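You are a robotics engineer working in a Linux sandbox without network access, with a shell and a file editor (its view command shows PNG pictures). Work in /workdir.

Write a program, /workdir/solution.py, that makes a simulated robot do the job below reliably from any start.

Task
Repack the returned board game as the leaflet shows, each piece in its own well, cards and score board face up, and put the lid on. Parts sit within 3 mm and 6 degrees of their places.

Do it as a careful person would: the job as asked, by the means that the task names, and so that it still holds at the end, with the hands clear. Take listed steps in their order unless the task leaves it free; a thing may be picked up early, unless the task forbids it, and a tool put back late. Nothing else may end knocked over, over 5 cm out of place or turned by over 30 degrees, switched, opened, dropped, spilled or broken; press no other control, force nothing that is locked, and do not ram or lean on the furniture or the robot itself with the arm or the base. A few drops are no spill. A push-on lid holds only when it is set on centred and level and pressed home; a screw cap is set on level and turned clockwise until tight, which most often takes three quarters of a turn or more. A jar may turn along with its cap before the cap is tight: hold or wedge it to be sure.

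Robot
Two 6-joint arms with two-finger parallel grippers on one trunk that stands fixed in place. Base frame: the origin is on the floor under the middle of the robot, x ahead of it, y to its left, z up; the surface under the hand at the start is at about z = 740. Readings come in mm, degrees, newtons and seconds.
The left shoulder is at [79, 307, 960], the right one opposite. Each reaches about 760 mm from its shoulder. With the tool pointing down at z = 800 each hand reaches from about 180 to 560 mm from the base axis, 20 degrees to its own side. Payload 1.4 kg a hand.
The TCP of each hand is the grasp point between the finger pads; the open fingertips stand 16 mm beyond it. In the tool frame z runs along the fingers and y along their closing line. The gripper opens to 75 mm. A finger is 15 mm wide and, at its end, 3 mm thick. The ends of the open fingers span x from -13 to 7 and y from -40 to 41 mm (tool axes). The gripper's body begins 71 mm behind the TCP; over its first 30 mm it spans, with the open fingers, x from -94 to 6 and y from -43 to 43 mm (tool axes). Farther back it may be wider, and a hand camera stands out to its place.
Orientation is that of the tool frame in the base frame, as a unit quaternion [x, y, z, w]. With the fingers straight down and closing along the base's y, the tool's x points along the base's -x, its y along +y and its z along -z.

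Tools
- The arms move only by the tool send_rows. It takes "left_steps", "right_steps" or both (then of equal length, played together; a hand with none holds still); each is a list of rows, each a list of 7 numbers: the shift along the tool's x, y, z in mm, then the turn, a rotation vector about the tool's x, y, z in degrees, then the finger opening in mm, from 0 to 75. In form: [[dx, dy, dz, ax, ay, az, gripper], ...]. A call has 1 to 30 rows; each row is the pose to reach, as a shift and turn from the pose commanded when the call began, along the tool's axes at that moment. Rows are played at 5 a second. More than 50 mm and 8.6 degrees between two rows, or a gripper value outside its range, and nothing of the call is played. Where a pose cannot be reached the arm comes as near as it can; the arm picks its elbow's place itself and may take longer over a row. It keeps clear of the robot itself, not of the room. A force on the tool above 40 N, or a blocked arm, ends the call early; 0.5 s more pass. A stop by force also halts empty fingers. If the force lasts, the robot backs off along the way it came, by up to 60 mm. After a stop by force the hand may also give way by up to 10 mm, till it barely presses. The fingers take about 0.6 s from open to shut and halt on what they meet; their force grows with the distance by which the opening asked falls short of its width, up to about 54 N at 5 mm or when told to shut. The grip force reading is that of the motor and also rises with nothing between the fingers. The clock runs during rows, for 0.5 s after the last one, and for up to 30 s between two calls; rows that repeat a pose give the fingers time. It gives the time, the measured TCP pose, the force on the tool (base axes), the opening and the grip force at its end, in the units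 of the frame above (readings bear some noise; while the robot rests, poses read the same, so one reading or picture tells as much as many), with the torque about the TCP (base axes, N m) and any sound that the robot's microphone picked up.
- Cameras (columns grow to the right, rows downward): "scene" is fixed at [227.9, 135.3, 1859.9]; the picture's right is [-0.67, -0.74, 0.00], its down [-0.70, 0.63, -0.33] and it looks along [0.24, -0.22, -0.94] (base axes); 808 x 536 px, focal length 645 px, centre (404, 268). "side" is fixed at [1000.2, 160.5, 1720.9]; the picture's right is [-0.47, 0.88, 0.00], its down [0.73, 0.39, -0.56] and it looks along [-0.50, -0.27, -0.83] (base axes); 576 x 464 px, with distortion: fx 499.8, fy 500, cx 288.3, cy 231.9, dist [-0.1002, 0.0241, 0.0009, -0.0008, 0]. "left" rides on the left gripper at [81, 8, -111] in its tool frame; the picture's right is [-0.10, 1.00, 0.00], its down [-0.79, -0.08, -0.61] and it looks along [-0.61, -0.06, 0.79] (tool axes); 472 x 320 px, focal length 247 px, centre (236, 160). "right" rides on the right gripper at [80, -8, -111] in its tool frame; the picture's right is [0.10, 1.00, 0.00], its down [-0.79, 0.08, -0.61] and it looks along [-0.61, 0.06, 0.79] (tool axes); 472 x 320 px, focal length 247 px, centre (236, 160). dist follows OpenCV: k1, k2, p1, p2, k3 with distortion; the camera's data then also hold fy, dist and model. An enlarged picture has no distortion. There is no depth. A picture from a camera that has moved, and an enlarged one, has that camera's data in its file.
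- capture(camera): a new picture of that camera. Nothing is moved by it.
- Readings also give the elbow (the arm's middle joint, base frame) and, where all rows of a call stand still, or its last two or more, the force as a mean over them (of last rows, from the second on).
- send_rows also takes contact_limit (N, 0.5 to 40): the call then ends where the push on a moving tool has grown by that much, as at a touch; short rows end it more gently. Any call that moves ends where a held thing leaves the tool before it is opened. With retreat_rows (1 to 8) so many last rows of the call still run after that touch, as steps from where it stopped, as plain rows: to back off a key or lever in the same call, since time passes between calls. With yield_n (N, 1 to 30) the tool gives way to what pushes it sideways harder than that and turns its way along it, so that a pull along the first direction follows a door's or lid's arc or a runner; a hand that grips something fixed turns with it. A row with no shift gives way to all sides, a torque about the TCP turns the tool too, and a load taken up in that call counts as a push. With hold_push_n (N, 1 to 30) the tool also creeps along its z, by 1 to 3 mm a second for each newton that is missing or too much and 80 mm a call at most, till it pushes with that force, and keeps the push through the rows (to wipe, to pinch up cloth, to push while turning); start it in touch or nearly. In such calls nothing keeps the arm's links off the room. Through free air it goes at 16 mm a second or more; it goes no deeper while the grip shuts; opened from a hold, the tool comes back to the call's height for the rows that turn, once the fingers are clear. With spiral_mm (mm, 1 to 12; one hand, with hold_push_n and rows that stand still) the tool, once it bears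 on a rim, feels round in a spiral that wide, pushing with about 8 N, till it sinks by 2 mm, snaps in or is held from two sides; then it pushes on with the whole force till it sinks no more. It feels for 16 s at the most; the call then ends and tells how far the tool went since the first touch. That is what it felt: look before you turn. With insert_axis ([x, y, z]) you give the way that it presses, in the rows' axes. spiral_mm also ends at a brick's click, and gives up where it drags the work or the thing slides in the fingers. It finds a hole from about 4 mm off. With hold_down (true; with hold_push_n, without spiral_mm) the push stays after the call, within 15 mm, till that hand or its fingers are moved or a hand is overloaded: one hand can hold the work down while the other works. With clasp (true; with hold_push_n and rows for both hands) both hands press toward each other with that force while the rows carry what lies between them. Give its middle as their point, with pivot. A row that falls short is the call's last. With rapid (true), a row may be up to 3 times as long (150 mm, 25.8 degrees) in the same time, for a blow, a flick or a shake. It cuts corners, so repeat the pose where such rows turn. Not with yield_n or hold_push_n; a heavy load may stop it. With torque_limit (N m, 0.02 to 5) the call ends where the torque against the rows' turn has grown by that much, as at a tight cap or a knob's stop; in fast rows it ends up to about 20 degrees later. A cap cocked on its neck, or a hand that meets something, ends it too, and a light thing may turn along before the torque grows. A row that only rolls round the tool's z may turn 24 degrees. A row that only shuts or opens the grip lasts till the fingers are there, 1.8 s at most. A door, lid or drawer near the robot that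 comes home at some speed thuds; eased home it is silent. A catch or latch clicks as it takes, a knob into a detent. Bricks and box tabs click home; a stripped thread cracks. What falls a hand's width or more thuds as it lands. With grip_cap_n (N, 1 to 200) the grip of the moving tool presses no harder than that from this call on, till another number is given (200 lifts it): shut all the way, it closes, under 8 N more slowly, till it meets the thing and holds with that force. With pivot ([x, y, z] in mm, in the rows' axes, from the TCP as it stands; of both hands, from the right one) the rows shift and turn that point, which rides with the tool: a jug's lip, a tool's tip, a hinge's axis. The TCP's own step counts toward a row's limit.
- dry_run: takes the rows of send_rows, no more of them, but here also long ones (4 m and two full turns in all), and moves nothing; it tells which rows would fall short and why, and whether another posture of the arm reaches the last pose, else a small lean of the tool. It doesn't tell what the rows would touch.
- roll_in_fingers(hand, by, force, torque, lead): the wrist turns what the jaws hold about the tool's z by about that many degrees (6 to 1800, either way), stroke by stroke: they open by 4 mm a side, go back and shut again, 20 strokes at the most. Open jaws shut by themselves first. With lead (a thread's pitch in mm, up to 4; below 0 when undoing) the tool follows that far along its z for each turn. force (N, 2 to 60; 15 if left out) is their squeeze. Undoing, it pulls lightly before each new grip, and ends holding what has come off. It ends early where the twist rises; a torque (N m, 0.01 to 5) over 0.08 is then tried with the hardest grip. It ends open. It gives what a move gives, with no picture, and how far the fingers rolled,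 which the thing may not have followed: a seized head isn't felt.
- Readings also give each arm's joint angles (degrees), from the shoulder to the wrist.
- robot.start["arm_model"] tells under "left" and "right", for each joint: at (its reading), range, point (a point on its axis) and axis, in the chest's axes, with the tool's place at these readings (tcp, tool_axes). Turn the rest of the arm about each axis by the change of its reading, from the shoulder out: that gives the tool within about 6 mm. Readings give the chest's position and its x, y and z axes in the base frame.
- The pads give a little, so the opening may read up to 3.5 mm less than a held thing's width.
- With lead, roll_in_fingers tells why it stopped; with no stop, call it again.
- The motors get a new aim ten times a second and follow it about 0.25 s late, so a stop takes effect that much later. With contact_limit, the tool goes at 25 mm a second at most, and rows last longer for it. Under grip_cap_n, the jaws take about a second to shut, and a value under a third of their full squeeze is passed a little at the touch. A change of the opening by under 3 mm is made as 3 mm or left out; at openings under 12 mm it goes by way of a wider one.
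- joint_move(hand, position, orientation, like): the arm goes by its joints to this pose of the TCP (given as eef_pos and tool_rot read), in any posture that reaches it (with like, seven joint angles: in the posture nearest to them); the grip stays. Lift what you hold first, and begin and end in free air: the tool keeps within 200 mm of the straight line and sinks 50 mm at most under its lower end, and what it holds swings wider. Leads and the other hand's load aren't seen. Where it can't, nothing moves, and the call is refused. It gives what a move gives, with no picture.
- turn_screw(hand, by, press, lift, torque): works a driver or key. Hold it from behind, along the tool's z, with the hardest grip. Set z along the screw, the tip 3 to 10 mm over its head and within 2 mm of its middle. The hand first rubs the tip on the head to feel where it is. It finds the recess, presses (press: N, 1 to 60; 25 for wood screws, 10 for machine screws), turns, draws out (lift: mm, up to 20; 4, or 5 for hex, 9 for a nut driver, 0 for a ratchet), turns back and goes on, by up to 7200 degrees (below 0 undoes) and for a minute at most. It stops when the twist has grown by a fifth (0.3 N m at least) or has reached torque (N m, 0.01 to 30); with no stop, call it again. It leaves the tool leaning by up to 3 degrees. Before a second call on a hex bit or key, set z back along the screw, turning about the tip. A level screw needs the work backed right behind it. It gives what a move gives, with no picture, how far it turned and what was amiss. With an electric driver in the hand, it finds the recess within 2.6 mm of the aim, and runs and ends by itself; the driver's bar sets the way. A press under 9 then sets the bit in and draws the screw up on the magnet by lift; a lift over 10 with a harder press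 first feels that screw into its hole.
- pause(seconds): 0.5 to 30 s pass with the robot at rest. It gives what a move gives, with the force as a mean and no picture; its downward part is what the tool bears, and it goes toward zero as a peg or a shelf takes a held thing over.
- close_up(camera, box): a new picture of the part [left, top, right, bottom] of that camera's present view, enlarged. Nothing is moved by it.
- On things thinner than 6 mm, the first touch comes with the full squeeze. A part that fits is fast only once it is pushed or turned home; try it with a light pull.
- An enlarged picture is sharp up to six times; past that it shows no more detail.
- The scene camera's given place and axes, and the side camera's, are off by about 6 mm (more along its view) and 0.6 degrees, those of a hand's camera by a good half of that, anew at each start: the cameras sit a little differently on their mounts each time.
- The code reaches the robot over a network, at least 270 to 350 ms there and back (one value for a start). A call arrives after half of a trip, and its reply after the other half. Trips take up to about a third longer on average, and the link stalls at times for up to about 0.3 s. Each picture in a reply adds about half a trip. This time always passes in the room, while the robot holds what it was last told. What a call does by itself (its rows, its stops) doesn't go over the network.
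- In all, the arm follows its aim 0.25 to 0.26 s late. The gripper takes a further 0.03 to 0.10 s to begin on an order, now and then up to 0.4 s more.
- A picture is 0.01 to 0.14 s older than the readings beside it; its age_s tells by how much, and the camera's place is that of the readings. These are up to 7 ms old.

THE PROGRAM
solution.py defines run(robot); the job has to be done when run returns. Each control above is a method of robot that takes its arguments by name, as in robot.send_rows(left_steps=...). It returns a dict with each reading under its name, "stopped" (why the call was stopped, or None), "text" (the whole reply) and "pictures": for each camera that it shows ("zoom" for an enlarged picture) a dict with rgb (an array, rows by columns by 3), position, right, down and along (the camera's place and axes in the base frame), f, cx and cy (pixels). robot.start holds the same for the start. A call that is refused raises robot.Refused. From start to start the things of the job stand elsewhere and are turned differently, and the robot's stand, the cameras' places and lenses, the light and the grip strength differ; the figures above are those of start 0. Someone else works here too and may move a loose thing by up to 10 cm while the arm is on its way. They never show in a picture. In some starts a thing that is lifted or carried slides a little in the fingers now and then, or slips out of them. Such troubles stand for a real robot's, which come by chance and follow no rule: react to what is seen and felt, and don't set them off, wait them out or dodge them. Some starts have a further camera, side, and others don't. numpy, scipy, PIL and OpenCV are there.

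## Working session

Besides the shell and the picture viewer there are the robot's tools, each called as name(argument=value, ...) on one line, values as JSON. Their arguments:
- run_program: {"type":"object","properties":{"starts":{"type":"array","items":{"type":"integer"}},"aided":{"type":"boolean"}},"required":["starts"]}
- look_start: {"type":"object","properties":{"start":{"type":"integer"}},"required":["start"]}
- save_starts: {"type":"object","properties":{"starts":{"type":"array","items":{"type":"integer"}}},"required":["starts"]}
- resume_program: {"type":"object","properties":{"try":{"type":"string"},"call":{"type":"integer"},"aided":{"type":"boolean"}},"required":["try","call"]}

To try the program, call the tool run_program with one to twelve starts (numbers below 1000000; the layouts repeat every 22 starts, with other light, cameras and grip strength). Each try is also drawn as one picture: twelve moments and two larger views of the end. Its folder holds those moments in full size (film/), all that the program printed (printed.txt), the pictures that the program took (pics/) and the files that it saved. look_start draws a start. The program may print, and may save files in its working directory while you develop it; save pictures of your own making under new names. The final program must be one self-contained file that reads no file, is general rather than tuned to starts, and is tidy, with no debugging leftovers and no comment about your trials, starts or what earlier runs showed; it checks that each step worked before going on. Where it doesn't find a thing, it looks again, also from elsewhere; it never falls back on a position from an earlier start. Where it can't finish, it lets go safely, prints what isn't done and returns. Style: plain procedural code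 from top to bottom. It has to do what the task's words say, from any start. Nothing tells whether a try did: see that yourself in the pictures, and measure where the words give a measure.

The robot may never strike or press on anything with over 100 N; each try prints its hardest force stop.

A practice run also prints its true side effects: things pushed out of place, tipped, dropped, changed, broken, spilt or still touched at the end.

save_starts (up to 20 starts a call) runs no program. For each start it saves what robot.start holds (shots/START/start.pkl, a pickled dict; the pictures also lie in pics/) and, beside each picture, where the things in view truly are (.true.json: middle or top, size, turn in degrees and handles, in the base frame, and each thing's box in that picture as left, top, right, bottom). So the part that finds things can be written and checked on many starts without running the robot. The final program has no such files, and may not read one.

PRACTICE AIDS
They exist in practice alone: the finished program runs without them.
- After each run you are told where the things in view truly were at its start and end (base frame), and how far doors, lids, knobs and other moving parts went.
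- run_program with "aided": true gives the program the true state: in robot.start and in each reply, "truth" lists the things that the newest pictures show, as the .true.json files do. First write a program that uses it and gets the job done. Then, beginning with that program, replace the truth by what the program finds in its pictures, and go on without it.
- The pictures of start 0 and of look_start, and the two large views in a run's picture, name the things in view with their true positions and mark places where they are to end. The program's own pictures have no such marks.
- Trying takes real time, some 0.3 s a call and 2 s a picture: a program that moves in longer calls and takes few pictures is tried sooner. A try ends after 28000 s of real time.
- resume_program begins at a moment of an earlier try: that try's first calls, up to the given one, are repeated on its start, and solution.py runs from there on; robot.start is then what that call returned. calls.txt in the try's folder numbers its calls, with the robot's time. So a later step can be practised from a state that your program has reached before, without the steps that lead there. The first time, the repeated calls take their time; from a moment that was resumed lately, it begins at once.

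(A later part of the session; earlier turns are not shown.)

```bash
cd /workdir && sed -n 1,560p solution.py
```

```text
"""Repack a board game as its leaflet shows and put the lid on.

The program finds the things in the pictures, measures how far the arms and
cameras lie from their readings, pulls the box within reach of both hands, sets
each piece into its well under the eye of the hand camera, and lifts the lid on
between both hands. Every step is checked, and is done again if it went wrong.

Lengths are in mm and angles in radians. Poses are 4x4 matrices.
"""
from contextlib import suppress
from itertools import islice, product
from types import SimpleNamespace as Record

import cv2
import numpy as np
from numpy.linalg import inv, norm
from scipy.linalg import block_diag
from scipy.spatial.transform import Rotation

DEG = np.pi / 180
TABLE = 740.0
HANDS = {"left": 1, "right": -1}
X, Y, Z = 0, 1, 2


class Trouble(Exception):
    """A step did not work out: look again and start it afresh."""


class Slid(Trouble):
    """A piece has slid in the fingers: the step has to be planned anew."""


# ---------------------------------------------------------------- geometry

def shift(x=0.0, y=0.0, z=0.0):
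    pose = np.eye(4)
    pose[:3, 3] = x, y, z
    return pose


def turn(axis, angle):
    """The pose, or stack of poses, that turns about an axis."""
    angle = np.asarray(angle, float)
    pose = np.tile(np.eye(4), angle.shape + (1, 1))
    i, j = (axis + 1) % 3, (axis + 2) % 3
    pose[..., i, i] = pose[..., j, j] = np.cos(angle)
    pose[..., j, i] = np.sin(angle)
    pose[..., i, j] = -np.sin(angle)
    return pose


def on_table(x, y, yaw=0.0):
    return shift(x, y, TABLE) @ turn(Z, yaw)


def raised(pose, height):
    return shift(z=height) @ pose


def carry(pose, points):
    """Points of a frame, as seen from outside it."""
    return np.asarray(points, float) @ np.swapaxes(pose[..., :3, :3], -1, -2) + pose[..., None, :3, 3]


def as_step(pose):
    """A pose as six numbers: its shift and its rotation vector."""
    return np.r_[pose[:3, 3], Rotation.from_matrix(pose[:3, :3]).as_rotvec()]


def as_pose(step):
    pose = shift(*step[:3])
    pose[:3, :3] = Rotation.from_rotvec(step[3:]).as_matrix()
    return pose


def adjoint(pose):
    """Carries a small step from inside a frame to outside it."""
    axes = pose[:3, :3]
    return np.block([[axes, np.cross(pose[:3, 3], axes.T).T], [np.zeros((3, 3)), axes]])


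def between(start, end, mm, degrees):
    """Poses on the straight way from start (left out) to end, in steps no longer than given."""
    step = as_step(inv(start) @ end)
    count = int(max(1, np.ceil(norm(step[:3]) / mm), np.ceil(norm(step[3:]) / (degrees * DEG))))
    return [start @ as_pose(step * k / count) for k in range(1, count + 1)]


def yaw_of(pose):
    return np.arctan2(-pose[0, 1], pose[1, 1])


def wrapped(angle):
    return (angle + np.pi) % (2 * np.pi) - np.pi


def ramp(value, zero, one):
    return np.clip((value - zero) / (one - zero), 0, 1)


def around(count, span=2 * np.pi):
    return np.arange(count) * span / count


# ---------------------------------------------------------------- the arms

DOWN = np.diag([-1.0, 1, -1, 1])
UPPER_ARM, FOREARM, FOREARM_RISE, WRIST_LINK = 264.0, 245.0, 60.0, 74.0
WRIST_TO_TCP = np.array([-44.0, 0, -166.3])
JOINT_AXES = (Z, Y, Y, Y, X, Z)
JOINT_LOW = np.array([-148, -88, 10, -88, 2, -118]) * DEG
JOINT_HIGH = np.array([173, 118, 175, 88, 178, 118]) * DEG
EASY_MARGIN = np.array([20, 15, 20, 15, 20, 20])
PARKINGS = [np.array([bearing, -5, 100, 85, 90, 0]) * DEG for bearing in (-80, -110, -135)]
WAITING = np.array([-25, 15, 108, 57, 90, 0]) * DEG
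LINK_MASSES = ((1, (0, 0, 132), 1.24), (2, (120, 0, 55), 0.85), (3, (0, 0, -50), 0.46),
               (4, (0, 0, -20), 0.35), (5, (-5, 0, -70), 0.65))

# A finger in slices across the tool's z: z, least x, and thickness.
FINGER = np.array([(16, -4.5, 2.9), (0, -18.5, 5.4), (-12, -25.6, 7.4), (-39, -60, 17), (-52, -94, 23), (-70, -94, 23)])
FINGER_FRONT = 6.5
PAD = np.array([0.0, 0, 10])


def shoulder(hand):
    return np.array([60.0, 300 * HANDS[hand], 960])


def joint_signs(hand):
    return np.array([-HANDS[hand], 1, 1, 1, HANDS[hand], HANDS[hand]])


def link_poses(hand, joints):
    """The frames of the six joints and, last, of the tool."""
    angles = (joints - np.array([0, 0, 90, 90, 90, 0]) * DEG) * joint_signs(hand)
    links = (shoulder(hand), (20, 0, 0), (0, 0, UPPER_ARM), (FOREARM, 0, FOREARM_RISE), (0, 0, -WRIST_LINK), (0, 0, 0))
    poses = [np.eye(4)]
    for link, axis, angle in zip(links, JOINT_AXES, angles):
        poses.append(poses[-1] @ shift(*link) @ turn(axis, angle))
    return poses[1:] + [poses[-1] @ shift(*WRIST_TO_TCP) @ DOWN]


def tool_at(hand, joints):
    return link_poses(hand, joints)[-1]


def joints_for(hand, tool):
    """The joint angles for a tool pose or a stack of them; nan where the arm is too short."""
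    flange = tool @ DOWN
    wrist = tool[..., :3, 3] - flange[..., :3, :3] @ WRIST_TO_TCP - shoulder(hand)
    bearing = np.arctan2(wrist[..., 1], wrist[..., 0])
    local = turn(Z, -bearing) @ flange
    pitch = np.arctan2(local[..., 0, 2], local[..., 2, 2])
    lean = np.arcsin(np.clip(-local[..., 1, 2], -1, 1))
    roll = np.arctan2(local[..., 1, 0], local[..., 1, 1])
    out = np.hypot(wrist[..., 0], wrist[..., 1]) - 20 + WRIST_LINK * np.sin(pitch)
    up = wrist[..., 2] + WRIST_LINK * np.cos(pitch)
    forearm = np.hypot(FOREARM, FOREARM_RISE)
    cosine = (out ** 2 + up ** 2 - UPPER_ARM ** 2 - forearm ** 2) / (2 * UPPER_ARM * forearm)
    bend = np.arccos(np.where(np.abs(cosine) <= 1, cosine, np.nan))
    second = np.arctan2(out, up) - np.arctan2(forearm * np.sin(bend), UPPER_ARM + forearm * np.cos(bend))
    third = bend + np.arctan2(FOREARM_RISE, FOREARM)
    side = HANDS[hand]
    return np.stack([-side * bearing, second, third, pitch + np.pi - second - third,
                     np.pi / 2 + side * lean, side * roll], -1)


def spare_reach(joints):
    """By how much more the arm could stretch."""
    bend = joints[..., 2] - np.arctan2(FOREARM_RISE, FOREARM)
    return (UPPER_ARM + np.hypot(FOREARM, FOREARM_RISE)) * (1 - np.cos(bend / 2))


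def stand_gap(hand, tools):
    """How far tool poses are from those that the robot refuses as too near its own stand."""
    points = carry(tools, [(80, 0, -111), (-44, 0, -166), (-44, 0, -95), (0, 0, 0), (-80, 0, -60)])
    shelf = norm(np.maximum(points[..., ::2] - (182, 869), 0), axis=-1)
    foot = np.hypot(norm(points[..., :2] - shoulder(hand)[:2], axis=-1), np.maximum(points[..., 2] - 988, 0)) - 76
    return (np.minimum(shelf, foot) - (2, 11, 56, 9, 4)).min(-1)


def weight_torques(hand, joints):
    """What the arm's own weight puts on each joint, in N m."""
    poses = link_poses(hand, joints)
    torques = np.zeros(6)
    for link, point, mass in LINK_MASSES:
        middle = carry(poses[link], [point])[0]
        for j in range(link + 1):
            lever, axis = (middle - poses[j][:3, 3]) / 1000, poses[j][:3, JOINT_AXES[j]]
            torques[j] += 9.81 * mass * (axis[1] * lever[0] - axis[0] * lever[1])
    return torques * joint_signs(hand)


def finger_piece(slices, side, opening):
    return np.array([(x, side * (opening / 2 + y), z)
                     for z, back, thick in slices for x in (back, FINGER_FRONT) for y in (0, thick)])


def hand_pieces(opening):
    """The hand as convex pieces, the two fingertips first."""
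    fingers = [finger_piece(slices, side, opening) for slices in (FINGER[:3], FINGER[2:]) for side in (1, -1)]
    return fingers + [block(108, 124, 50) + (-46, 0, -87)]


def hand_points(opening):
    """Balls that cover the hand where it could touch something: rows of x, y, z and radius."""
    heights = np.r_[16:-32:-3.0, -32:-53:-4.0]
    slices = FINGER[[0, 3, 4]]
    back, thick = (np.interp(-heights, -slices[:, 0], slices[:, k]) for k in (1, 2))
    balls = [(x, side * (opening / 2 + y), z, 0) for z, b, t in zip(heights, back, thick)
             for side in (1, -1) for x in (b, FINGER_FRONT) for y in (0, t)]
    balls += [(x, side * (opening / 2 + y), z, 0) for side in (1, -1)
              for x, y, z in ((1, 1, 16), (-76, 0, -46), (-76, 20, -46), (-94, 0, -52), (-94, 23, -52))]
    balls += [(x, y, -80, 10) for x in (-88, -58, -30, 0) for y in (-52, -26, 0, 26, 52)]
    balls += [(80, 0, -113, 16), (50, 0, -122, 12), (20, 0, -130, 12), (-44, 0, -130, 50), (-44, 0, -185, 45)]
    return np.array(balls)


# ---------------------------------------------------------------- the game

BOX_X, BOX_Y, BOX_TOP, WALL = 110.0, 75.0, 48.0, 2.0
INSERT_TOP, FENCE_TOP, WELL_GAP = 22.0, 45.0, 1.2
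LID_SIZE = np.array([226.0, 156, 32])
EVERY_WAY, LYING, UPSIDE_DOWN = turn(Z, around(24)), turn(Y, 90 * DEG), turn(Y, 180 * DEG)
PIP_SPOTS = np.array([(4.14 * i, 4.14 * j, 9) for i in (-1, 0, 1) for j in (-1, 0, 1)])
BETWEEN_PIPS = PIP_SPOTS[[0, 2, 6, 8]] * (0.5, 0.5, 1)


def block(x, y, z, rounding=0.0):
    """The corner points of a block about the origin."""
    corners = np.array([(i, j, k) for i in (-1, 1) for j in (-1, 1) for k in (-1, 1)])
    if not rounding:
        return corners * (x / 2, y / 2, z / 2)
    ways = np.array([(i, j, k) for i in range(3) for j in range(3) for k in range(3)][1:], float)
    ways = np.unique(np.round(ways / norm(ways, axis=1)[:, None], 3), axis=0)
    return (corners[:, None] * (np.array([x, y, z]) / 2 - rounding + rounding * ways)).reshape(-1, 3)


def lathe(profile):
    """The points of a round body, from pairs of radius and height."""
    angles = around(40)
    return np.vstack([np.c_[r * np.cos(angles), r * np.sin(angles), np.full(40, z)] for r, z in profile])


def new_thing(name, size, parts, **more):
    """Parts are convex and make the outline; marks are flat colours, and lines printed frames, on top of them.

    Rests are the ways in which the thing lies on a table, turns the ways in which it looks the same.
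    A grip is the tool's pose in the thing's frame with the width between the pads. The swivel tells by how many
    degrees the thing may tip sideways between the pads.
    """
    size = np.array(size, float)
    thing = Record(name=name, size=size, parts=parts, marks=[], lines=[], solids=[(np.zeros(3), size / 2)],
                   rests=[shift(z=size[2] / 2)], turns=np.eye(4)[None], grips=[], seat=None, rim=INSERT_TOP,
                   die=False, swivel=0.7, found=False, holder=None, packed=False, perched=False, doubted=False,
                   taken=None, width=0, tries=0, failures=0, alarms=0, support=0)
    thing.__dict__.update(more)
    thing.round = len(thing.turns) >= len(EVERY_WAY)
    return thing


def grips(height, widths, tilts=(-20, -10, 0, 10, 20, 32, 42, 49, 54.5, 58.5)):
    """Grips with the pads at a height, for each pair of yaw and width and each tilt."""
    return [(shift(z=height) @ turn(Z, yaw * DEG) @ turn(Y, -tilt * DEG) @ DOWN @ shift(*-PAD), width)
            for yaw, width in widths for tilt in tilts]


def lying_grips(height, width, tilts):
    """Grips on a round thing that lies on its side, with the pads just above its axis."""
    return [(shift(-2.7) @ pose, width) for pose, width in grips(height, [(0, width)], tilts)]


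def new_cards(colour, x):
    return new_thing(colour + " card pack", (66, 45, 18), [(block(66, 45, 18, 0.8), colour)], seat=shift(x, 32, 23),
                     lines=[(block(60.2, 39.2, 3.6, 1.8) * (1, 1, 0) + (0, 0, 9), "white")],
                     turns=turn(Z, around(2)), grips=grips(5, [(0, 45), (90, 66)]))


def new_tub():
    parts = [(lathe([(18, 5.6), (18, 11.8), (16.8, 13)]), "yellow"),
             (lathe([(17, -13), (17.8, -12), (17.8, 5.6)]), "grey")]
    from_below = [(UPSIDE_DOWN @ pose, width) for pose, width in grips(7, [(0, 36)], (0, 30, 55))]
    return new_thing("tub", (36, 36, 26), parts, seat=shift(78, 32, 19), turns=EVERY_WAY,
                     rests=[shift(z=13), raised(LYING, 18), raised(UPSIDE_DOWN, 13)],
                     grips=grips(9.5, [(0, 36)]) + lying_grips(2, 36, (66, 90, 114, 135)) + from_below)


def new_timer():
    caps = [(lathe([(11, 28 * s), (11, 34.3 * s), (10.3, 35 * s)]), "mint") for s in (1, -1)]
    sideways = lying_grips(0, 21, (70, 80, 90, 100, 110, 122, 134, 144))
    return new_thing("timer", (22, 22, 70), caps + [(lathe([(10, -28), (10, 28)]), None)],
                     rests=[shift(z=35), raised(LYING, 11)], seat=shift(62, -17, 20.3) @ LYING,
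                     turns=np.concatenate([EVERY_WAY, EVERY_WAY @ UPSIDE_DOWN]),
                     grips=grips(0, [(0, 21)], (54, 58)) + grips(20, [(0, 21)]) + sideways)


def pips(spots):
    return [(lathe([(1.62, 0)]) + spot, "white") for spot in spots]


def new_die(name, x):
    return new_thing(name, (18, 18, 18), [(block(18, 18, 18, 1.7), "red")], seat=shift(x, -50, 22),
                     turns=turn(Z, around(4)), grips=grips(6, [(0, 18)]),
                     marks=pips(PIP_SPOTS[::2]), die=True)


def new_pawn(colour, x):
    head = [(7 * np.sin(a), 8.6 - 7.4 * np.cos(a)) for a in np.linspace(0.3, np.pi, 12)]
    profiles = [[(8.8, -16), (9, -12), (8.4, -10.5), (6.4, -7)], [(6.4, -7), (5.1, -3)], [(5.1, -3), (4.4, 4)], head]
    from_below = [(UPSIDE_DOWN @ pose, width) for pose, width in grips(13, [(0, 18)], (-15, 0, 20, 42, 55))]
    return new_thing(colour + " pawn", (18, 18, 32), [(lathe(p), colour) for p in profiles], seat=shift(x, -43, 21),
                     rests=[shift(z=16), raised(turn(Y, 96 * DEG), 7.6)], turns=EVERY_WAY, swivel=9,
                     grips=grips(9, [(0, 14)]) + lying_grips(8.6, 14, (67, 80, 96, 112, 128, 144)) + from_below)


def new_board():
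    stripes = [(block(184, 7, 0) + (0, y, 6), colour)
               for y, colour in ((15, "red"), (5, "yellow"), (-5, "green"), (-15, "blue"))]
    return new_thing("score board", (200, 50, 12), [(block(200, 50, 12, 1.4), "tan")], marks=stripes,
                     lines=[stripes[0], stripes[3]], seat=shift(0, 32, 38), rim=FENCE_TOP,
                     grips=grips(3.5, [(0, 50), (180, 50)]))


def new_lid():
    marks = [(block(226, 84, 0) + (0, 36, 16), "tan"), (block(226, 72, 0) + (0, -42, 16), "teal")]
    return new_thing("lid", LID_SIZE, [(block(*LID_SIZE), "teal"), (block(226, 156, 0) + (0, 0, 16), "tan")],
                     marks=marks, seat=shift(z=BOX_TOP + WALL - LID_SIZE[2] / 2), rim=BOX_TOP)


def box_walls(thickness):
    """The blocks that stand above the insert: the walls, made thick outwards, and the fence of the score board."""
    half, walls = thickness / 2, []
    for s in (1, -1):
        walls += [((s * (BOX_X - WALL + half), 0, BOX_TOP / 2), (half, BOX_Y, BOX_TOP / 2)),
                  ((0, s * (BOX_Y - WALL + half), BOX_TOP / 2), (BOX_X, half, BOX_TOP / 2)),
                  ((s * 104, 32, 34), (3, 31, 12)),
                  ((s * 98, 3.8, 34), (8, 2.6, 12)), ((s * 98, 60.2, 34), (8, 2.6, 12))]
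    return np.array(walls, float)


def box_marks(pieces):
    """The colours within the box's outline: the insert, the larger pieces in it, and the walls above it."""
    floor = block(2 * (BOX_X - WALL), 2 * (BOX_Y - WALL), 0) + (0, 0, INSERT_TOP)
    inside = [(carry(piece.seat, points), colour) for piece in pieces if piece.size[1] > 30
              for points, colour in piece.parts[::-1] + piece.marks]
    sides = [floor[floor[:, axis] * s > 0] for axis in (X, Y) for s in (1, -1)]
    walls = [(np.vstack([side, side + (0, 0, BOX_TOP - INSERT_TOP)]), "teal") for side in sides]
    return [(floor, "grey")] + inside + walls


def new_box():
    """The box's frame lies in the middle of its floor, y towards the wells of the cards."""
    insert = np.array([(0, 0, INSERT_TOP / 2), (BOX_X - WALL, BOX_Y - WALL, INSERT_TOP / 2)])
    shell = block(2 * BOX_X, 2 * BOX_Y, BOX_TOP) + (0, 0, BOX_TOP / 2)
    walls = [(x, s * (BOX_Y - 1), 0) for s in (1, -1) for x in (-60, 0, 60)]
    walls += [(s * (BOX_X - 1), -35, 90) for s in (1, -1)]
    pinches = [(shift(x, y) @ pose, width) for x, y, yaw in walls
               for pose, width in grips(38, [(yaw, WALL), (yaw + 180, WALL)], (-15, 0, 15, 30, 45))]
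    return new_thing("box", (2 * BOX_X, 2 * BOX_Y, BOX_TOP), [(shell, "teal")], rests=[np.eye(4)], grips=pinches,
                     marks=box_marks([]), solids=[insert, *box_walls(WALL)])


def new_pieces():
    """What goes into the box, in the leaflet's order."""
    pawns = [new_pawn(colour, x) for colour, x in (("green", -85), ("red", -54), ("blue", -23), ("yellow", 8))]
    return [new_cards("orange", -64), new_cards("purple", 14), new_tub(), new_timer(),
            new_die("first die", 46), new_die("second die", 82), *pawns, new_board()]


def nearest_turn(thing, pose, like):
    """Of the poses in which a thing looks just as it does at one, that which is turned most like another."""
    poses = pose @ thing.turns
    return poses[np.argmax((poses[:, :3, :3] * like[:3, :3]).sum((1, 2)))]


def extent(thing, pose):
    """The least and the greatest coordinates of a thing at a pose."""
    points = carry(pose, np.vstack([points for points, _ in thing.parts]))
    return points.min(0), points.max(0)


def rectangle_edge(x, y, z, half_x, half_y):
    """Points round a level rectangle, each with its outward direction."""
    rows = []
    for out, along, depth, length in (((1, 0), (0, 1), half_x, half_y), ((0, 1), (1, 0), half_y, half_x)):
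        places = np.linspace(3 - length, length - 3, int(length / 2) + 1)
        rows += [(x + s * depth * out[0] + t * along[0], y + s * depth * out[1] + t * along[1], z,
                  s * out[0], s * out[1], 0) for s in (1, -1) for t in places]
    return np.array(rows)


def box_edges(pieces):
    """Edge points of the box, and their kinds: 0 a well's rim, 1 the wall's foot inside,
    2 and 3 the wall's top inside and outside, 4 the wall's foot outside."""
    wells = []
    for piece in pieces[:-1]:
        low, high = extent(piece, piece.seat)
        (x, y, _), (half_x, half_y, _) = (low + high) / 2, (high - low) / 2 + WELL_GAP
        if piece.round and piece.seat[2, 2] > 0.5:
            angles = around(int(2 * half_x) + 4)
            out = np.c_[np.cos(angles), np.sin(angles), 0 * angles]
            wells.append(np.c_[out * half_x + (x, y, INSERT_TOP), out])
        else:
            wells.append(rectangle_edge(x, y, INSERT_TOP, half_x, half_y))
    groups = [np.vstack(wells)] + [rectangle_edge(0, 0, z, BOX_X - inset, BOX_Y - inset)
                                   for z, inset in ((INSERT_TOP, WALL), (BOX_TOP, WALL), (BOX_TOP, 0), (0, 0))]
    return np.vstack(groups), np.concatenate([np.full(len(group), k) for k, group in enumerate(groups)])


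# ---------------------------------------------------------------- what is known
# One Kalman filter holds the errors of the arms and the cameras and the poses of the things.

OFFSET_SPREAD = np.array([1, 1, 1, 3, 3, 3]) * DEG
SAG = np.array([0, 0.07, 0.07, 0.7, 0.7, 0.3]) * DEG
LASH = np.array([0.15, 0.06, 0.03, 0.05, 0.09, 0.05]) * DEG
PLAY_SPREAD = np.array([0.11, 0.08, 0.08, 0.13, 0.13, 0.13]) * DEG


def spread(mm, degrees):
    return np.r_[np.broadcast_to(mm, 3), np.broadcast_to(degrees, 3) * DEG]


def flat_spread(mm, degrees):
    """The doubt about a thing that lies on the table."""
    return spread((mm, mm, 0.2), (0.1, 0.1, degrees))


def add_unknown(w, name, value, doubt):
    w.value[name], w.index[name] = value, slice(len(w.cov), len(w.cov) + 6)
    w.cov = block_diag(w.cov, np.diag(doubt ** 2))


def picture_pose(picture):
    pose = shift(*picture["position"])
    axes = np.stack([picture["right"], picture["down"], picture["along"]], 1)
    pose[:3, :3] = Rotation.from_matrix(axes).as_matrix()
    return pose


def read_pose(reply, hand):
    pose = shift(*reply[hand + "_eef_pos"])
    pose[:3, :3] = Rotation.from_quat(reply[hand + "_tool_rot"]).as_matrix()
    return pose


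def tool_in_picture(arm, picture):
    """The tool's pose, as it would be read, when its camera took a picture.

    The camera's given place is off the readings by a small shift in the base frame. That shift and the camera's place
    on the hand are fitted from all pictures that were taken at rest.
    """
    camera = picture_pose(picture)
    if arm.resting_at is not None:
        slope = np.c_[(camera @ inv(arm.mount))[:3, :3], np.eye(3)]
        arm.sums += slope.T @ np.c_[slope, camera[:3, 3] - arm.resting_at]
        arm.resting_at = None
    arm.mount[:3, 3], off = np.linalg.solve(arm.sums[:, :6], arm.sums[:, 6]).reshape(2, 3)
    return shift(*-off) @ camera @ inv(arm.mount)


def parking_joints(hand, eye):
    """Joint angles at which an arm is out of the way and hides the least of the mat from an eye."""
    mat = np.array(list(product(range(240, 701, 20), range(-300, 301, 20), [TABLE])))
    arms = [(link_poses(hand, joints)[0] @ shift(130, 0, 190), np.array([190, 70, 190])) for joints in PARKINGS]
    return PARKINGS[np.argmin([blocked(mat, eye, [arm]).mean() + 0.05 * k for k, arm in enumerate(arms)])]


def new_world(robot):
    w = Record(robot=robot, value={}, index={}, cov=np.zeros((0, 0)), arms={}, casts={}, tints={}, box=new_box(),
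               lid=new_lid(), pieces=new_pieces(), leaflet=None, overview=None, work_yaw=None,
               calibrated=False, clasped=False)
    w.things = [w.box, w.lid] + w.pieces
    w.box.edges, w.box.kinds = box_edges(w.pieces)
    pictures = robot.start["pictures"]
    for hand in HANDS:
        pose = read_pose(robot.start, hand)
        mount = inv(pose) @ picture_pose(pictures[hand])
        w.arms[hand] = Record(command=pose, joints=joints_for(hand, pose), mount=mount.copy(), opening=75.0,
                              width=robot.start[hand + "_gripper_width"], lead=np.zeros(6), extra=np.zeros(6),
                              parking=parking_joints(hand, pictures["scene"]["position"]), parked=False,
                              resting_at=pose[:3, 3], sums=np.eye(6, 7) * (0, 0, 0, 0.3, 0.3, 0.3, 0))
        tool_in_picture(w.arms[hand], pictures[hand])
        add_unknown(w, hand + " offset", np.zeros(6), OFFSET_SPREAD)
        add_unknown(w, hand + " sag", SAG.copy(), 0.6 * SAG + 1e-6)
        add_unknown(w, hand + " lash", LASH.copy(), np.full(6, 0.06 * DEG))
        add_unknown(w, hand + " base", shift(*shoulder(hand)), spread(4, 0.5))
        add_unknown(w, hand + " play", np.zeros(6), PLAY_SPREAD)
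        add_unknown(w, hand + " bend", np.zeros(6), np.zeros(6))
        add_unknown(w, hand, mount, spread(4, 0.4))
    add_unknown(w, "scene", picture_pose(pictures["scene"]), spread((5, 5, 8), 0.6))
    for thing in w.things:
        add_unknown(w, thing.name, np.eye(4), np.ones(6))
    w.first_cov = w.cov.copy()
    return w


def note_joints(w, hand, joints):
    """Takes in a new reading; the more a joint has turned, the less is known of its play."""
    arm, at = w.arms[hand], w.index[hand + " play"]
    keep = 0.97 * np.exp(-np.abs(joints - arm.joints) / (0.8 * DEG))
    arm.lead = np.clip(arm.lead + (joints - arm.joints) / (0.2 * DEG), -1, 1)
    arm.joints = joints
    w.value[hand + " play"] *= keep
    w.cov[at] *= keep[:, None]
    w.cov[:, at] *= keep
    w.cov[at, at] += np.diag((1 - keep ** 2) * PLAY_SPREAD ** 2)


def joint_error(w, hand, joints):
    return w.value[hand + " offset"] + w.value[hand + " sag"] * weight_torques(hand, joints)


def tool_belief(w, hand):
    """The tool's true pose, and how it changes with the unknowns."""
    read, lead = w.arms[hand].joints, w.arms[hand].lead
    loose = w.value[hand + " play"] + w.value[hand + " bend"] - w.value[hand + " lash"] * lead
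    poses = link_poses(hand, read + joint_error(w, hand, read) + loose)
    by_joint = np.stack([adjoint(inv(poses[-1]) @ pose)[:, 3 + axis] for pose, axis in zip(poses, JOINT_AXES)], 1)
    by_joint *= joint_signs(hand)
    slope = np.zeros((6, len(w.cov)))
    for name in (" offset", " play", " bend"):
        slope[:, w.index[hand + name]] = by_joint
    slope[:, w.index[hand + " sag"]] = by_joint * weight_torques(hand, read)
    slope[:, w.index[hand + " lash"]] = -by_joint * lead
    from_base = shift(*-shoulder(hand)) @ poses[-1]
    slope[:, w.index[hand + " base"]] = adjoint(inv(from_base))
    return w.value[hand + " base"] @ from_base, slope


def belief(w, name, holder):
    """The pose of a camera or thing, which may ride on a hand, and how it changes with the unknowns."""
    base, slope = tool_belief(w, holder) if holder else (np.eye(4), np.zeros((6, len(w.cov))))
    if name is None:
        return base, slope
    slope = adjoint(inv(w.value[name])) @ slope
    slope[:, w.index[name]] += np.eye(6)
    return base @ w.value[name], slope


def tool_pose(w, hand):
    return tool_belief(w, hand)[0]


def camera_belief(w, camera):
    return belief(w, camera, camera if camera in HANDS else None)


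def pose_of(w, thing):
    return belief(w, thing.name, thing.holder)[0] if thing.holder else w.value[thing.name]


def loosen(w, thing, doubt):
    """Adds doubt about a thing's pose: along the base's axes, or about the pads along the axes of its holder."""
    pose, at = w.value[thing.name], w.index[thing.name]
    inward = adjoint(inv(pose) @ shift(*(PAD if thing.holder else pose[:3, 3])))
    inward[5] *= 0.01 if thing.round else 1
    w.cov[at, at] += inward @ np.diag(doubt ** 2) @ inward.T
```

run_program(starts=[247,248,249,250,251,252,253,254,255,256,257,258])

```text
start 247: the program ran to its end; ended at 1117 s after 654 calls; force stops 0; side effects: none; picture: runs/098_start247/film.png
truly, at the start (base frame, mm): blue game box middle [460.0, 24.0, 764.0], turned -174.0 degrees; game pawn middle [640.0, 166.0, 756.0], turned 39.0 degrees; game pawn middle [556.0, 210.0, 756.0], turned -7.0 degrees; game pawn middle [664.0, 309.0, 756.0], turned 54.0 degrees; game pawn middle [402.0, 301.0, 756.0], turned -106.0 degrees; game die middle [461.0, 216.0, 749.0], turned 132.0 degrees; game die middle [474.0, 167.0, 749.0], turned -23.0 degrees; sand timer middle [590.0, 408.0, 775.0], turned 32.0 degrees; token tub middle [625.0, 224.0, 753.0], turned 102.0 degrees; card pack middle [390.0, 184.0, 749.0], turned 48.0 degrees; card pack middle [533.0, 341.0, 749.0], turned 83.0 degrees; score board middle [352.0, -128.0, 746.0], turned 10.0 degrees; picture lid middle [586.0, -270.0, 756.0], turned -98.0 degrees
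truly, at the end (base frame, mm): blue game box middle [327.0, -3.0, 764.0], turned -88.0 degrees; game pawn middle [281.0, 81.0, 761.0], turned -139.0 degrees; game pawn middle [282.0, 50.0, 761.0], turned 69.0 degrees; game pawn middle [282.0, 19.0, 761.0], turned 10.0 degrees; game pawn middle [283.0, -12.0, 761.0], turned 180.0 degrees; game die middle [278.0, -86.0, 762.0], turned 92.0 degrees; sand timer middle [313.0, -66.0, 761.0], turned -178.0 degrees; token tub middle [361.0, -81.0, 759.0], turned 44.0 degrees; card pack middle [357.0, 62.0, 763.0], turned -88.0 degrees; card pack middle [359.0, -16.0, 763.0], turned 91.0 degrees; score board middle [358.0, -2.0, 778.0], turned -88.0 degrees; picture lid middle [327.0, -3.0, 774.0], turned -89.0 degrees
The game is packed and its lid is on.

start 248: the program ran to its end; ended at 1253 s after 721 calls; force stops 0; side effects: none; picture: runs/098_start248/film.png
truly, at the start (base frame, mm): blue game box middle [372.0, -287.0, 764.0], turned -81.0 degrees; game pawn middle [362.0, -112.0, 756.0], turned -17.0 degrees; game pawn middle [521.0, 123.0, 756.0], turned 120.0 degrees; game pawn middle [503.0, 59.0, 756.0], turned -139.0 degrees; game pawn middle [691.0, 314.0, 756.0], turned 8.0 degrees; game die middle [452.0, 58.0, 749.0], turned 158.0 degrees; game die middle [414.0, 156.0, 749.0], turned 163.0 degrees; sand timer middle [279.0, 95.0, 775.0], turned 60.0 degrees; token tub middle [653.0, -84.0, 753.0], turned 166.0 degrees; card pack middle [540.0, -44.0, 749.0], turned 20.0 degrees; card pack middle [662.0, 228.0, 749.0], turned 80.0 degrees; score board middle [473.0, -489.0, 746.0], turned 175.0 degrees; picture lid middle [716.0, -501.0, 756.0], turned 61.0 degrees
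truly, at the end (base frame, mm): blue game box middle [317.0, -51.0, 764.0], turned 90.0 degrees; game pawn middle [359.0, -137.0, 761.0], turned 101.0 degrees; game pawn middle [359.0, -106.0, 761.0], turned -134.0 degrees; game pawn middle [359.0, -73.0, 761.0], turned -171.0 degrees; game pawn middle [360.0, -42.0, 761.0], turned -96.0 degrees; game die middle [367.0, -5.0, 762.0], turned 180.0 degrees; game die middle [367.0, 31.0, 762.0], turned -91.0 degrees; token tub middle [284.0, 28.0, 759.0], turned -166.0 degrees; card pack middle [284.0, -114.0, 763.0], turned 90.0 degrees; card pack middle [284.0, -36.0, 763.0], turned -90.0 degrees; score board middle [285.0, -50.0, 778.0], turned 89.0 degrees; picture lid middle [317.0, -51.0, 774.0], turned 90.0 degrees
Trouble: the green pawn is not where it was.
The game is packed and its lid is on.

start 249: the program ran to its end; ended at 1092 s after 622 calls; force stops 0; side effects: none; picture: runs/098_start249/film.png
truly, at the start (base frame, mm): blue game box middle [580.0, -120.0, 764.0], turned 167.0 degrees; game pawn middle [546.0, 90.0, 756.0], turned 152.0 degrees; game pawn middle [377.0, -43.0, 756.0], turned 109.0 degrees; game pawn middle [434.0, 143.0, 756.0], turned 149.0 degrees; game pawn middle [383.0, 257.0, 756.0], turned -129.0 degrees; game die middle [463.0, 36.0, 749.0], turned 137.0 degrees; game die middle [408.0, -157.0, 749.0], turned -93.0 degrees; sand timer middle [515.0, 17.0, 775.0], turned 14.0 degrees; token tub middle [382.0, 142.0, 753.0], turned 11.0 degrees; card pack middle [662.0, 82.0, 749.0], turned -130.0 degrees; card pack middle [520.0, 385.0, 749.0], turned 15.0 degrees; score board middle [302.0, -349.0, 746.0], turned -73.0 degrees; picture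 lid middle [579.0, -392.0, 756.0], turned -84.0 degrees
truly, at the end (base frame, mm): blue game box middle [320.0, -6.0, 764.0], turned -90.0 degrees; game pawn middle [276.0, 80.0, 761.0], turned -135.0 degrees; game pawn middle [276.0, 49.0, 761.0], turned 65.0 degrees; game pawn middle [276.0, 18.0, 761.0], turned 75.0 degrees; game pawn middle [277.0, -14.0, 761.0], turned 171.0 degrees; game die middle [270.0, -52.0, 762.0], turned 90.0 degrees; game die middle [270.0, -87.0, 762.0], turned -180.0 degrees; sand timer middle [302.0, -67.0, 761.0], turned 180.0 degrees; token tub middle [352.0, -83.0, 759.0], turned 24.0 degrees; card pack middle [351.0, 59.0, 763.0], turned 90.0 degrees; card pack middle [351.0, -19.0, 763.0], turned -90.0 degrees; score board middle [351.0, -7.0, 778.0], turned -90.0 degrees; picture lid middle [321.0, -6.0, 774.0], turned -90.0 degrees
Trouble: the second die is not where it was.
The game is packed and its lid is on.

start 250: the program ran to its end; ended at 1228 s after 739 calls; force stops 0; side effects: none; picture: runs/098_start250/film.png
truly, at the start (base frame, mm): blue game box middle [445.0, -60.0, 764.0], turned 97.0 degrees; game pawn middle [583.0, 184.0, 756.0], turned 167.0 degrees; game pawn middle [692.0, -50.0, 756.0], turned 78.0 degrees; game pawn middle [321.0, 244.0, 756.0], turned 61.0 degrees; game pawn middle [550.0, 344.0, 756.0], turned -32.0 degrees; game die middle [561.0, 35.0, 749.0], turned 149.0 degrees; game die middle [499.0, 180.0, 749.0], turned 27.0 degrees; sand timer middle [288.0, -34.0, 775.0], turned -89.0 degrees; token tub middle [601.0, 97.0, 753.0], turned 121.0 degrees; card pack middle [395.0, 155.0, 749.0], turned 148.0 degrees; card pack middle [659.0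, 225.0, 749.0], turned -31.0 degrees; score board middle [337.0, -287.0, 746.0], turned -136.0 degrees; picture lid middle [564.0, -336.0, 756.0], turned -72.0 degrees
truly, at the end (base frame, mm): blue game box middle [328.0, -2.0, 764.0], turned -92.0 degrees; game pawn middle [287.0, 86.0, 761.0], turned -12.0 degrees; game pawn middle [286.0, 54.0, 761.0], turned 150.0 degrees; game pawn middle [285.0, 24.0, 761.0], turned -15.0 degrees; game pawn middle [284.0, -7.0, 761.0], turned -155.0 degrees; game die middle [274.0, -82.0, 762.0], turned -3.0 degrees; game die middle [275.0, -46.0, 762.0], turned -2.0 degrees; sand timer middle [307.0, -62.0, 761.0], turned -2.0 degrees; token tub middle [356.0, -81.0, 759.0], turned 163.0 degrees; card pack middle [362.0, 61.0, 763.0], turned 88.0 degrees; card pack middle [358.0, -17.0, 763.0], turned -92.0 degrees; score board middle [359.0, -3.0, 778.0], turned -92.0 degrees; picture lid middle [329.0, -1.0, 774.0], turned -92.0 degrees
Trouble: a move ended early: stopped in row 9 (left hand): the held thing left the tool; the commanded pose is now the measured one.
Trouble: a move ended early: stopped in row 6 (left hand): the held thing left the tool; the commanded pose is now the measured one.
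Trouble: the yellow pawn is not where it was.
The game is packed and its lid is on.

start 251: the program ran to its end; ended at 1138 s after 698 calls; force stops 0; side effects: none; picture: runs/098_start251/film.png
truly, at the start (base frame, mm): blue game box middle [393.0, 31.0, 764.0], turned -175.0 degrees; game pawn middle [367.0, 202.0, 756.0], turned -149.0 degrees; game pawn middle [677.0, -61.0, 756.0], turned 75.0 degrees; game pawn middle [553.0, 308.0, 756.0], turned -80.0 degrees; game pawn middle [510.0, 334.0, 756.0], turned 179.0 degrees; game die middle [613.0, -94.0, 749.0], turned 61.0 degrees; game die middle [550.0, 86.0, 749.0], turned 12.0 degrees; sand timer middle [582.0, 147.0, 775.0], turned -61.0 degrees; token tub middle [648.0, 221.0, 753.0], turned -4.0 degrees; card pack middle [459.0, 256.0, 749.0], turned 21.0 degrees; card pack middle [247.0, 327.0, 749.0], turned 78.0 degrees; score board middle [312.0, -215.0, 746.0], turned 1.0 degrees; picture lid middle [582.0, -299.0, 756.0], turned -102.0 degrees
truly, at the end (base frame, mm): blue game box middle [314.0, -5.0, 764.0], turned -91.0 degrees; game pawn middle [272.0, 82.0, 761.0], turned -165.0 degrees; game pawn middle [271.0, 49.0, 761.0], turned 150.0 degrees; game pawn middle [271.0, 19.0, 761.0], turned -36.0 degrees; game pawn middle [271.0, -12.0, 761.0], turned 44.0 degrees; game die middle [263.0, -50.0, 762.0], turned 89.0 degrees; game die middle [263.0, -86.0, 762.0], turned -2.0 degrees; sand timer middle [296.0, -67.0, 761.0], turned 179.0 degrees; token tub middle [344.0, -84.0, 759.0], turned 55.0 degrees; card pack middle [347.0, 59.0, 763.0], turned -90.0 degrees; card pack middle [346.0, -20.0, 763.0], turned 89.0 degrees; score board middle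 [345.0, -6.0, 778.0], turned -91.0 degrees; picture lid middle [315.0, -5.0, 774.0], turned -91.0 degrees
Trouble: the tub is not where it was.
The game is packed and its lid is on.

start 252: the program ran to its end; ended at 1106 s after 648 calls; force stops 0; side effects: none; picture: runs/098_start252/film.png
truly, at the start (base frame, mm): blue game box middle [470.0, -142.0, 764.0], turned 42.0 degrees; game pawn middle [437.0, 148.0, 756.0], turned 125.0 degrees; game pawn middle [253.0, 137.0, 756.0], turned 3.0 degrees; game pawn middle [513.0, 27.0, 756.0], turned 54.0 degrees; game pawn middle [376.0, 306.0, 756.0], turned -91.0 degrees; game die middle [440.0, 50.0, 749.0], turned 127.0 degrees; game die middle [464.0, 191.0, 749.0], turned 163.0 degrees; sand timer middle [647.0, 234.0, 775.0], turned -30.0 degrees; token tub middle [423.0, 359.0, 753.0], turned 83.0 degrees; card pack middle [664.0, -36.0, 749.0], turned -175.0 degrees; card pack middle [550.0, 179.0, 749.0], turned -80.0 degrees; score board middle [441.0, -396.0, 746.0], turned -76.0 degrees; picture lid middle [704.0, -444.0, 756.0], turned 15.0 degrees
truly, at the end (base frame, mm): blue game box middle [317.0, -5.0, 764.0], turned 90.0 degrees; game pawn middle [358.0, -90.0, 761.0], turned 95.0 degrees; game pawn middle [359.0, -60.0, 761.0], turned -161.0 degrees; game pawn middle [360.0, -28.0, 761.0], turned 145.0 degrees; game pawn middle [360.0, 3.0, 761.0], turned 164.0 degrees; game die middle [367.0, 41.0, 762.0], turned 91.0 degrees; game die middle [367.0, 77.0, 762.0], turned 91.0 degrees; sand timer middle [333.0, 57.0, 761.0], turned 179.0 degrees; token tub middle [285.0, 74.0, 759.0], turned 52.0 degrees; card pack middle [284.0, -69.0, 763.0], turned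 -90.0 degrees; card pack middle [285.0, 9.0, 763.0], turned 90.0 degrees; score board middle [285.0, -4.0, 778.0], turned 89.0 degrees; picture lid middle [316.0, -6.0, 774.0], turned 90.0 degrees
The game is packed and its lid is on.

start 253: the program ran to its end; ended at 1106 s after 658 calls; force stops 0; side effects: none; picture: runs/098_start253/film.png
truly, at the start (base frame, mm): blue game box middle [519.0, 119.0, 764.0], turned 2.0 degrees; game pawn middle [366.0, 105.0, 756.0], turned 101.0 degrees; game pawn middle [590.0, 290.0, 756.0], turned -174.0 degrees; game pawn middle [364.0, 143.0, 756.0], turned -118.0 degrees; game pawn middle [507.0, 432.0, 756.0], turned -82.0 degrees; game die middle [524.0, -22.0, 749.0], turned -171.0 degrees; game die middle [464.0, 2.0, 749.0], turned -99.0 degrees; sand timer middle [663.0, 184.0, 775.0], turned 65.0 degrees; token tub middle [390.0, 310.0, 753.0], turned 86.0 degrees; card pack middle [650.0, 384.0, 749.0], turned 179.0 degrees; card pack middle [691.0, 298.0, 749.0], turned 170.0 degrees; score board middle [460.0, -99.0, 746.0], turned -166.0 degrees; picture lid middle [588.0, -320.0, 756.0], turned -93.0 degrees
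truly, at the end (base frame, mm): blue game box middle [320.0, 36.0, 764.0], turned -90.0 degrees; game pawn middle [278.0, 121.0, 761.0], turned 55.0 degrees; game pawn middle [276.0, 91.0, 761.0], turned 141.0 degrees; game pawn middle [276.0, 60.0, 761.0], turned 168.0 degrees; game pawn middle [276.0, 29.0, 761.0], turned 114.0 degrees; game die middle [269.0, -9.0, 762.0], turned -91.0 degrees; game die middle [269.0, -46.0, 762.0], turned 179.0 degrees; sand timer middle [304.0, -25.0, 761.0], turned 180.0 degrees; token tub middle [350.0, -41.0, 759.0], turned 69.0 degrees; card pack middle [352.0, 100.0, 763.0], turned 90.0 degrees; card pack middle [351.0, 23.0, 763.0], turned 90.0 degrees; score board middle [350.0, 35.0, 778.0], turned -90.0 degrees; picture lid middle [321.0, 36.0, 774.0], turned -90.0 degrees
The game is packed and its lid is on.

start 254: the program ran to its end; ended at 1188 s after 697 calls; force stops 0; side effects: none; picture: runs/098_start254/film.png
truly, at the start (base frame, mm): blue game box middle [384.0, -10.0, 764.0], turned 166.0 degrees; game pawn middle [658.0, 312.0, 756.0], turned -109.0 degrees; game pawn middle [647.0, 402.0, 756.0], turned 10.0 degrees; game pawn middle [334.0, 136.0, 756.0], turned -88.0 degrees; game pawn middle [682.0, 173.0, 756.0], turned -10.0 degrees; game die middle [594.0, -136.0, 749.0], turned -51.0 degrees; game die middle [643.0, -12.0, 749.0], turned 161.0 degrees; sand timer middle [458.0, 417.0, 775.0], turned 70.0 degrees; token tub middle [486.0, 240.0, 753.0], turned 27.0 degrees; card pack middle [568.0, 126.0, 749.0], turned 174.0 degrees; card pack middle [456.0, 333.0, 749.0], turned 114.0 degrees; score board middle [409.0, -259.0, 746.0], turned -114.0 degrees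; picture lid middle [586.0, -282.0, 756.0], turned 87.0 degrees
truly, at the end (base frame, mm): blue game box middle [316.0, -41.0, 764.0], turned 91.0 degrees; game pawn middle [360.0, -125.0, 761.0], turned 150.0 degrees; game pawn middle [359.0, -94.0, 761.0], turned -152.0 degrees; game pawn middle [358.0, -64.0, 761.0], turned -132.0 degrees; game pawn middle [358.0, -31.0, 761.0], turned -98.0 degrees; game die middle [363.0, 42.0, 762.0], turned -88.0 degrees; game die middle [364.0, 6.0, 762.0], turned -179.0 degrees; sand timer middle [332.0, 21.0, 761.0], turned -178.0 degrees; token tub middle [282.0, 37.0, 759.0], turned -121.0 degrees; card pack middle [286.0, -106.0, 763.0], turned 91.0 degrees; card pack middle [283.0, -28.0, 763.0], turned 91.0 degrees; score board middle [283.0, -42.0, 778.0], turned 91.0 degrees; picture lid middle [317.0, -42.0, 774.0], turned 91.0 degrees
Trouble: the score board has not settled in its well.
The game is packed and its lid is on.

start 255: the program ran to its end; ended at 1119 s after 672 calls; force stops 1, the hardest at 40 N; side effects: none; picture: runs/098_start255/film.png
truly, at the start (base frame, mm): blue game box middle [462.0, -28.0, 764.0], turned 171.0 degrees; game pawn middle [633.0, 382.0, 756.0], turned -45.0 degrees; game pawn middle [542.0, 225.0, 756.0], turned -154.0 degrees; game pawn middle [425.0, 259.0, 756.0], turned -142.0 degrees; game pawn middle [406.0, 158.0, 756.0], turned 103.0 degrees; game die middle [640.0, -109.0, 749.0], turned -4.0 degrees; game die middle [682.0, -56.0, 749.0], turned 174.0 degrees; sand timer middle [361.0, 328.0, 775.0], turned -15.0 degrees; token tub middle [773.0, 262.0, 753.0], turned -39.0 degrees; card pack middle [273.0, 272.0, 749.0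], turned 94.0 degrees; card pack middle [502.0, 112.0, 749.0], turned -9.0 degrees; score board middle [349.0, -288.0, 746.0], turned -64.0 degrees; picture lid middle [587.0, -359.0, 756.0], turned -83.0 degrees
truly, at the end (base frame, mm): blue game box middle [316.0, -1.0, 764.0], turned -91.0 degrees; game pawn middle [273.0, 86.0, 761.0], turned 136.0 degrees; game pawn middle [272.0, 55.0, 761.0], turned 43.0 degrees; game pawn middle [272.0, 24.0, 761.0], turned 159.0 degrees; game pawn middle [272.0, -7.0, 761.0], turned 29.0 degrees; game die middle [264.0, -46.0, 762.0], turned -1.0 degrees; game die middle [264.0, -81.0, 762.0], turned 179.0 degrees; sand timer middle [297.0, -62.0, 761.0], turned 180.0 degrees; token tub middle [346.0, -80.0, 759.0], turned 34.0 degrees; card pack middle [349.0, 62.0, 763.0], turned 89.0 degrees; card pack middle [348.0, -16.0, 763.0], turned -91.0 degrees; score board middle [346.0, -1.0, 778.0], turned -91.0 degrees; picture lid middle [316.0, -1.0, 774.0], turned -91.0 degrees
Trouble: the lid is not where it was.
Trouble: a move ended early: stopped in row 11 (right hand): the force on the tool passed its limit at 40 N (the readings are from after the stop); the commanded pose is now the measured one.
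The game is packed and its lid is on.

start 256: the program ran to its end; ended at 1157 s after 659 calls; force stops 0; side effects: none; picture: runs/098_start256/film.png
truly, at the start (base frame, mm): blue game box middle [589.0, 152.0, 764.0], turned 100.0 degrees; game pawn middle [673.0, 381.0, 756.0], turned -62.0 degrees; game pawn middle [456.0, 195.0, 756.0], turned 31.0 degrees; game pawn middle [373.0, 149.0, 756.0], turned -9.0 degrees; game pawn middle [582.0, 348.0, 756.0], turned -161.0 degrees; game die middle [446.0, 537.0, 749.0], turned 12.0 degrees; game die middle [398.0, 268.0, 749.0], turned -174.0 degrees; sand timer middle [483.0, 360.0, 775.0], turned -108.0 degrees; token tub middle [464.0, 412.0, 753.0], turned 169.0 degrees; card pack middle [403.0, 79.0, 749.0], turned -110.0 degrees; card pack middle [297.0, 512.0, 749.0], turned 40.0 degrees; score board middle [290.0, -63.0, 746.0], turned -75.0 degrees; picture lid middle [562.0, -166.0, 756.0], turned -83.0 degrees
truly, at the end (base frame, mm): blue game box middle [317.0, -2.0, 764.0], turned -91.0 degrees; game pawn middle [275.0, 85.0, 761.0], turned 115.0 degrees; game pawn middle [274.0, 54.0, 761.0], turned -30.0 degrees; game pawn middle [273.0, 22.0, 761.0], turned -55.0 degrees; game pawn middle [273.0, -8.0, 761.0], turned 34.0 degrees; game die middle [264.0, -82.0, 762.0], turned -91.0 degrees; game die middle [266.0, -47.0, 762.0], turned -92.0 degrees; sand timer middle [298.0, -63.0, 761.0], turned -1.0 degrees; token tub middle [347.0, -79.0, 759.0], turned 6.0 degrees; card pack middle [350.0, 62.0, 763.0], turned -91.0 degrees; card pack middle [348.0, -16.0, 763.0], turned -90.0 degrees; score board middle [349.0, -2.0, 778.0], turned -91.0 degrees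; picture lid middle [318.0, -2.0, 774.0], turned -91.0 degrees
The game is packed and its lid is on.

start 257: the program ran to its end; ended at 983 s after 607 calls; force stops 0; side effects: none; picture: runs/098_start257/film.png
truly, at the start (base frame, mm): blue game box middle [426.0, 55.0, 764.0], turned 19.0 degrees; game pawn middle [626.0, 378.0, 756.0], turned -77.0 degrees; game pawn middle [688.0, 9.0, 756.0], turned 32.0 degrees; game pawn middle [550.0, 434.0, 756.0], turned -61.0 degrees; game pawn middle [533.0, 495.0, 756.0], turned -56.0 degrees; game die middle [420.0, 500.0, 749.0], turned 169.0 degrees; game die middle [494.0, 234.0, 749.0], turned 2.0 degrees; sand timer middle [577.0, 326.0, 775.0], turned -13.0 degrees; token tub middle [372.0, 233.0, 753.0], turned -123.0 degrees; card pack middle [569.0, 212.0, 749.0], turned -85.0 degrees; card pack middle [489.0, 363.0, 749.0], turned 55.0 degrees; score board middle [436.0, -228.0, 746.0], turned -95.0 degrees; picture lid middle [600.0, -310.0, 756.0], turned 91.0 degrees
truly, at the end (base frame, mm): blue game box middle [317.0, -3.0, 764.0], turned 89.0 degrees; game pawn middle [357.0, -88.0, 761.0], turned -107.0 degrees; game pawn middle [358.0, -56.0, 761.0], turned -74.0 degrees; game pawn middle [360.0, -25.0, 761.0], turned 13.0 degrees; game pawn middle [360.0, 5.0, 761.0], turned 81.0 degrees; game die middle [366.0, 44.0, 762.0], turned 179.0 degrees; game die middle [367.0, 80.0, 762.0], turned 89.0 degrees; sand timer middle [334.0, 59.0, 761.0], turned -1.0 degrees; token tub middle [285.0, 76.0, 759.0], turned 59.0 degrees; card pack middle [283.0, -65.0, 763.0], turned -92.0 degrees; card pack middle [285.0, 11.0, 763.0], turned -91.0 degrees; score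 board middle [284.0, -3.0, 778.0], turned 89.0 degrees; picture lid middle [317.0, -3.0, 774.0], turned 89.0 degrees
Trouble: the green pawn is not where it was.
The game is packed and its lid is on.

start 258: the program ran to its end; ended at 1157 s after 687 calls; force stops 0; side effects: none; picture: runs/098_start258/film.png
truly, at the start (base frame, mm): blue game box middle [450.0, -35.0, 764.0], turned -144.0 degrees; game pawn middle [664.0, 83.0, 756.0], turned 70.0 degrees; game pawn middle [414.0, -206.0, 756.0], turned 125.0 degrees; game pawn middle [262.0, 66.0, 756.0], turned -75.0 degrees; game pawn middle [483.0, 129.0, 756.0], turned -15.0 degrees; game die middle [641.0, -65.0, 749.0], turned 82.0 degrees; game die middle [753.0, 172.0, 749.0], turned 48.0 degrees; sand timer middle [640.0, 377.0, 775.0], turned -120.0 degrees; token tub middle [411.0, 186.0, 753.0], turned -132.0 degrees; card pack middle [477.0, 349.0, 749.0], turned 139.0 degrees; card pack middle [572.0, 203.0, 749.0], turned -31.0 degrees; score board middle [430.0, -398.0, 746.0], turned 92.0 degrees; picture lid middle [576.0, -357.0, 756.0], turned -102.0 degrees
truly, at the end (base frame, mm): blue game box middle [310.0, -2.0, 764.0], turned -90.0 degrees; game pawn middle [267.0, 84.0, 761.0], turned 144.0 degrees; game pawn middle [267.0, 52.0, 761.0], turned -162.0 degrees; game pawn middle [266.0, 22.0, 761.0], turned -149.0 degrees; game pawn middle [266.0, -9.0, 761.0], turned -149.0 degrees; game die middle [259.0, -48.0, 762.0], turned 90.0 degrees; game die middle [260.0, -84.0, 762.0], turned -91.0 degrees; sand timer middle [292.0, -64.0, 761.0], turned 0.0 degrees; token tub middle [340.0, -79.0, 759.0], turned 154.0 degrees; card pack middle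 [342.0, 62.0, 763.0], turned 90.0 degrees; card pack middle [342.0, -15.0, 763.0], turned -90.0 degrees; score board middle [341.0, -2.0, 778.0], turned -90.0 degrees; picture lid middle [311.0, -2.0, 774.0], turned -90.0 degrees
Trouble: the blue pawn is not where it was.
The game is packed and its lid is on.
```

```bash
cd /workdir && ls runs/098_start255 runs/098_start255/film; cat runs/098_start255/printed.txt; grep -n -i "stop\|force" runs/098_start255/calls.txt | head -20; echo; grep -n -i "stop\|left the" runs/098_start250/calls.txt | head -20; head -20 runs/098_start255/calls.txt
```

```text
runs/098_start255:
calls.txt
film
film.png
pics
printed.txt
solution.py

runs/098_start255/film:
00_0s.png
01_53s.png
02_138s.png
03_211s.png
04_308s.png
05_452s.png
06_603s.png
07_682s.png
08_775s.png
09_901s.png
10_1015s.png
11_1119s.png
Trouble: the lid is not where it was.
Trouble: a move ended early: stopped in row 11 (right hand): the force on the tool passed its limit at 40 N (the readings are from after the stop); the commanded pose is now the measured one.
The game is packed and its lid is on.

1 1.5 s joint_move
2 3.9 s joint_move
3 4.2 s capture
4 12.3 s close_up
5 13.3 s close_up
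6 14.1 s close_up
7 15.3 s close_up
8 16.1 s close_up
9 16.9 s close_up
10 17.8 s close_up
11 18.6 s close_up
12 19.4 s close_up
13 20.3 s close_up
14 21.3 s close_up
15 22.2 s close_up
16 23.1 s close_up
17 24.0 s close_up
18 24.9 s close_up
19 25.8 s close_up
20 26.6 s close_up
```

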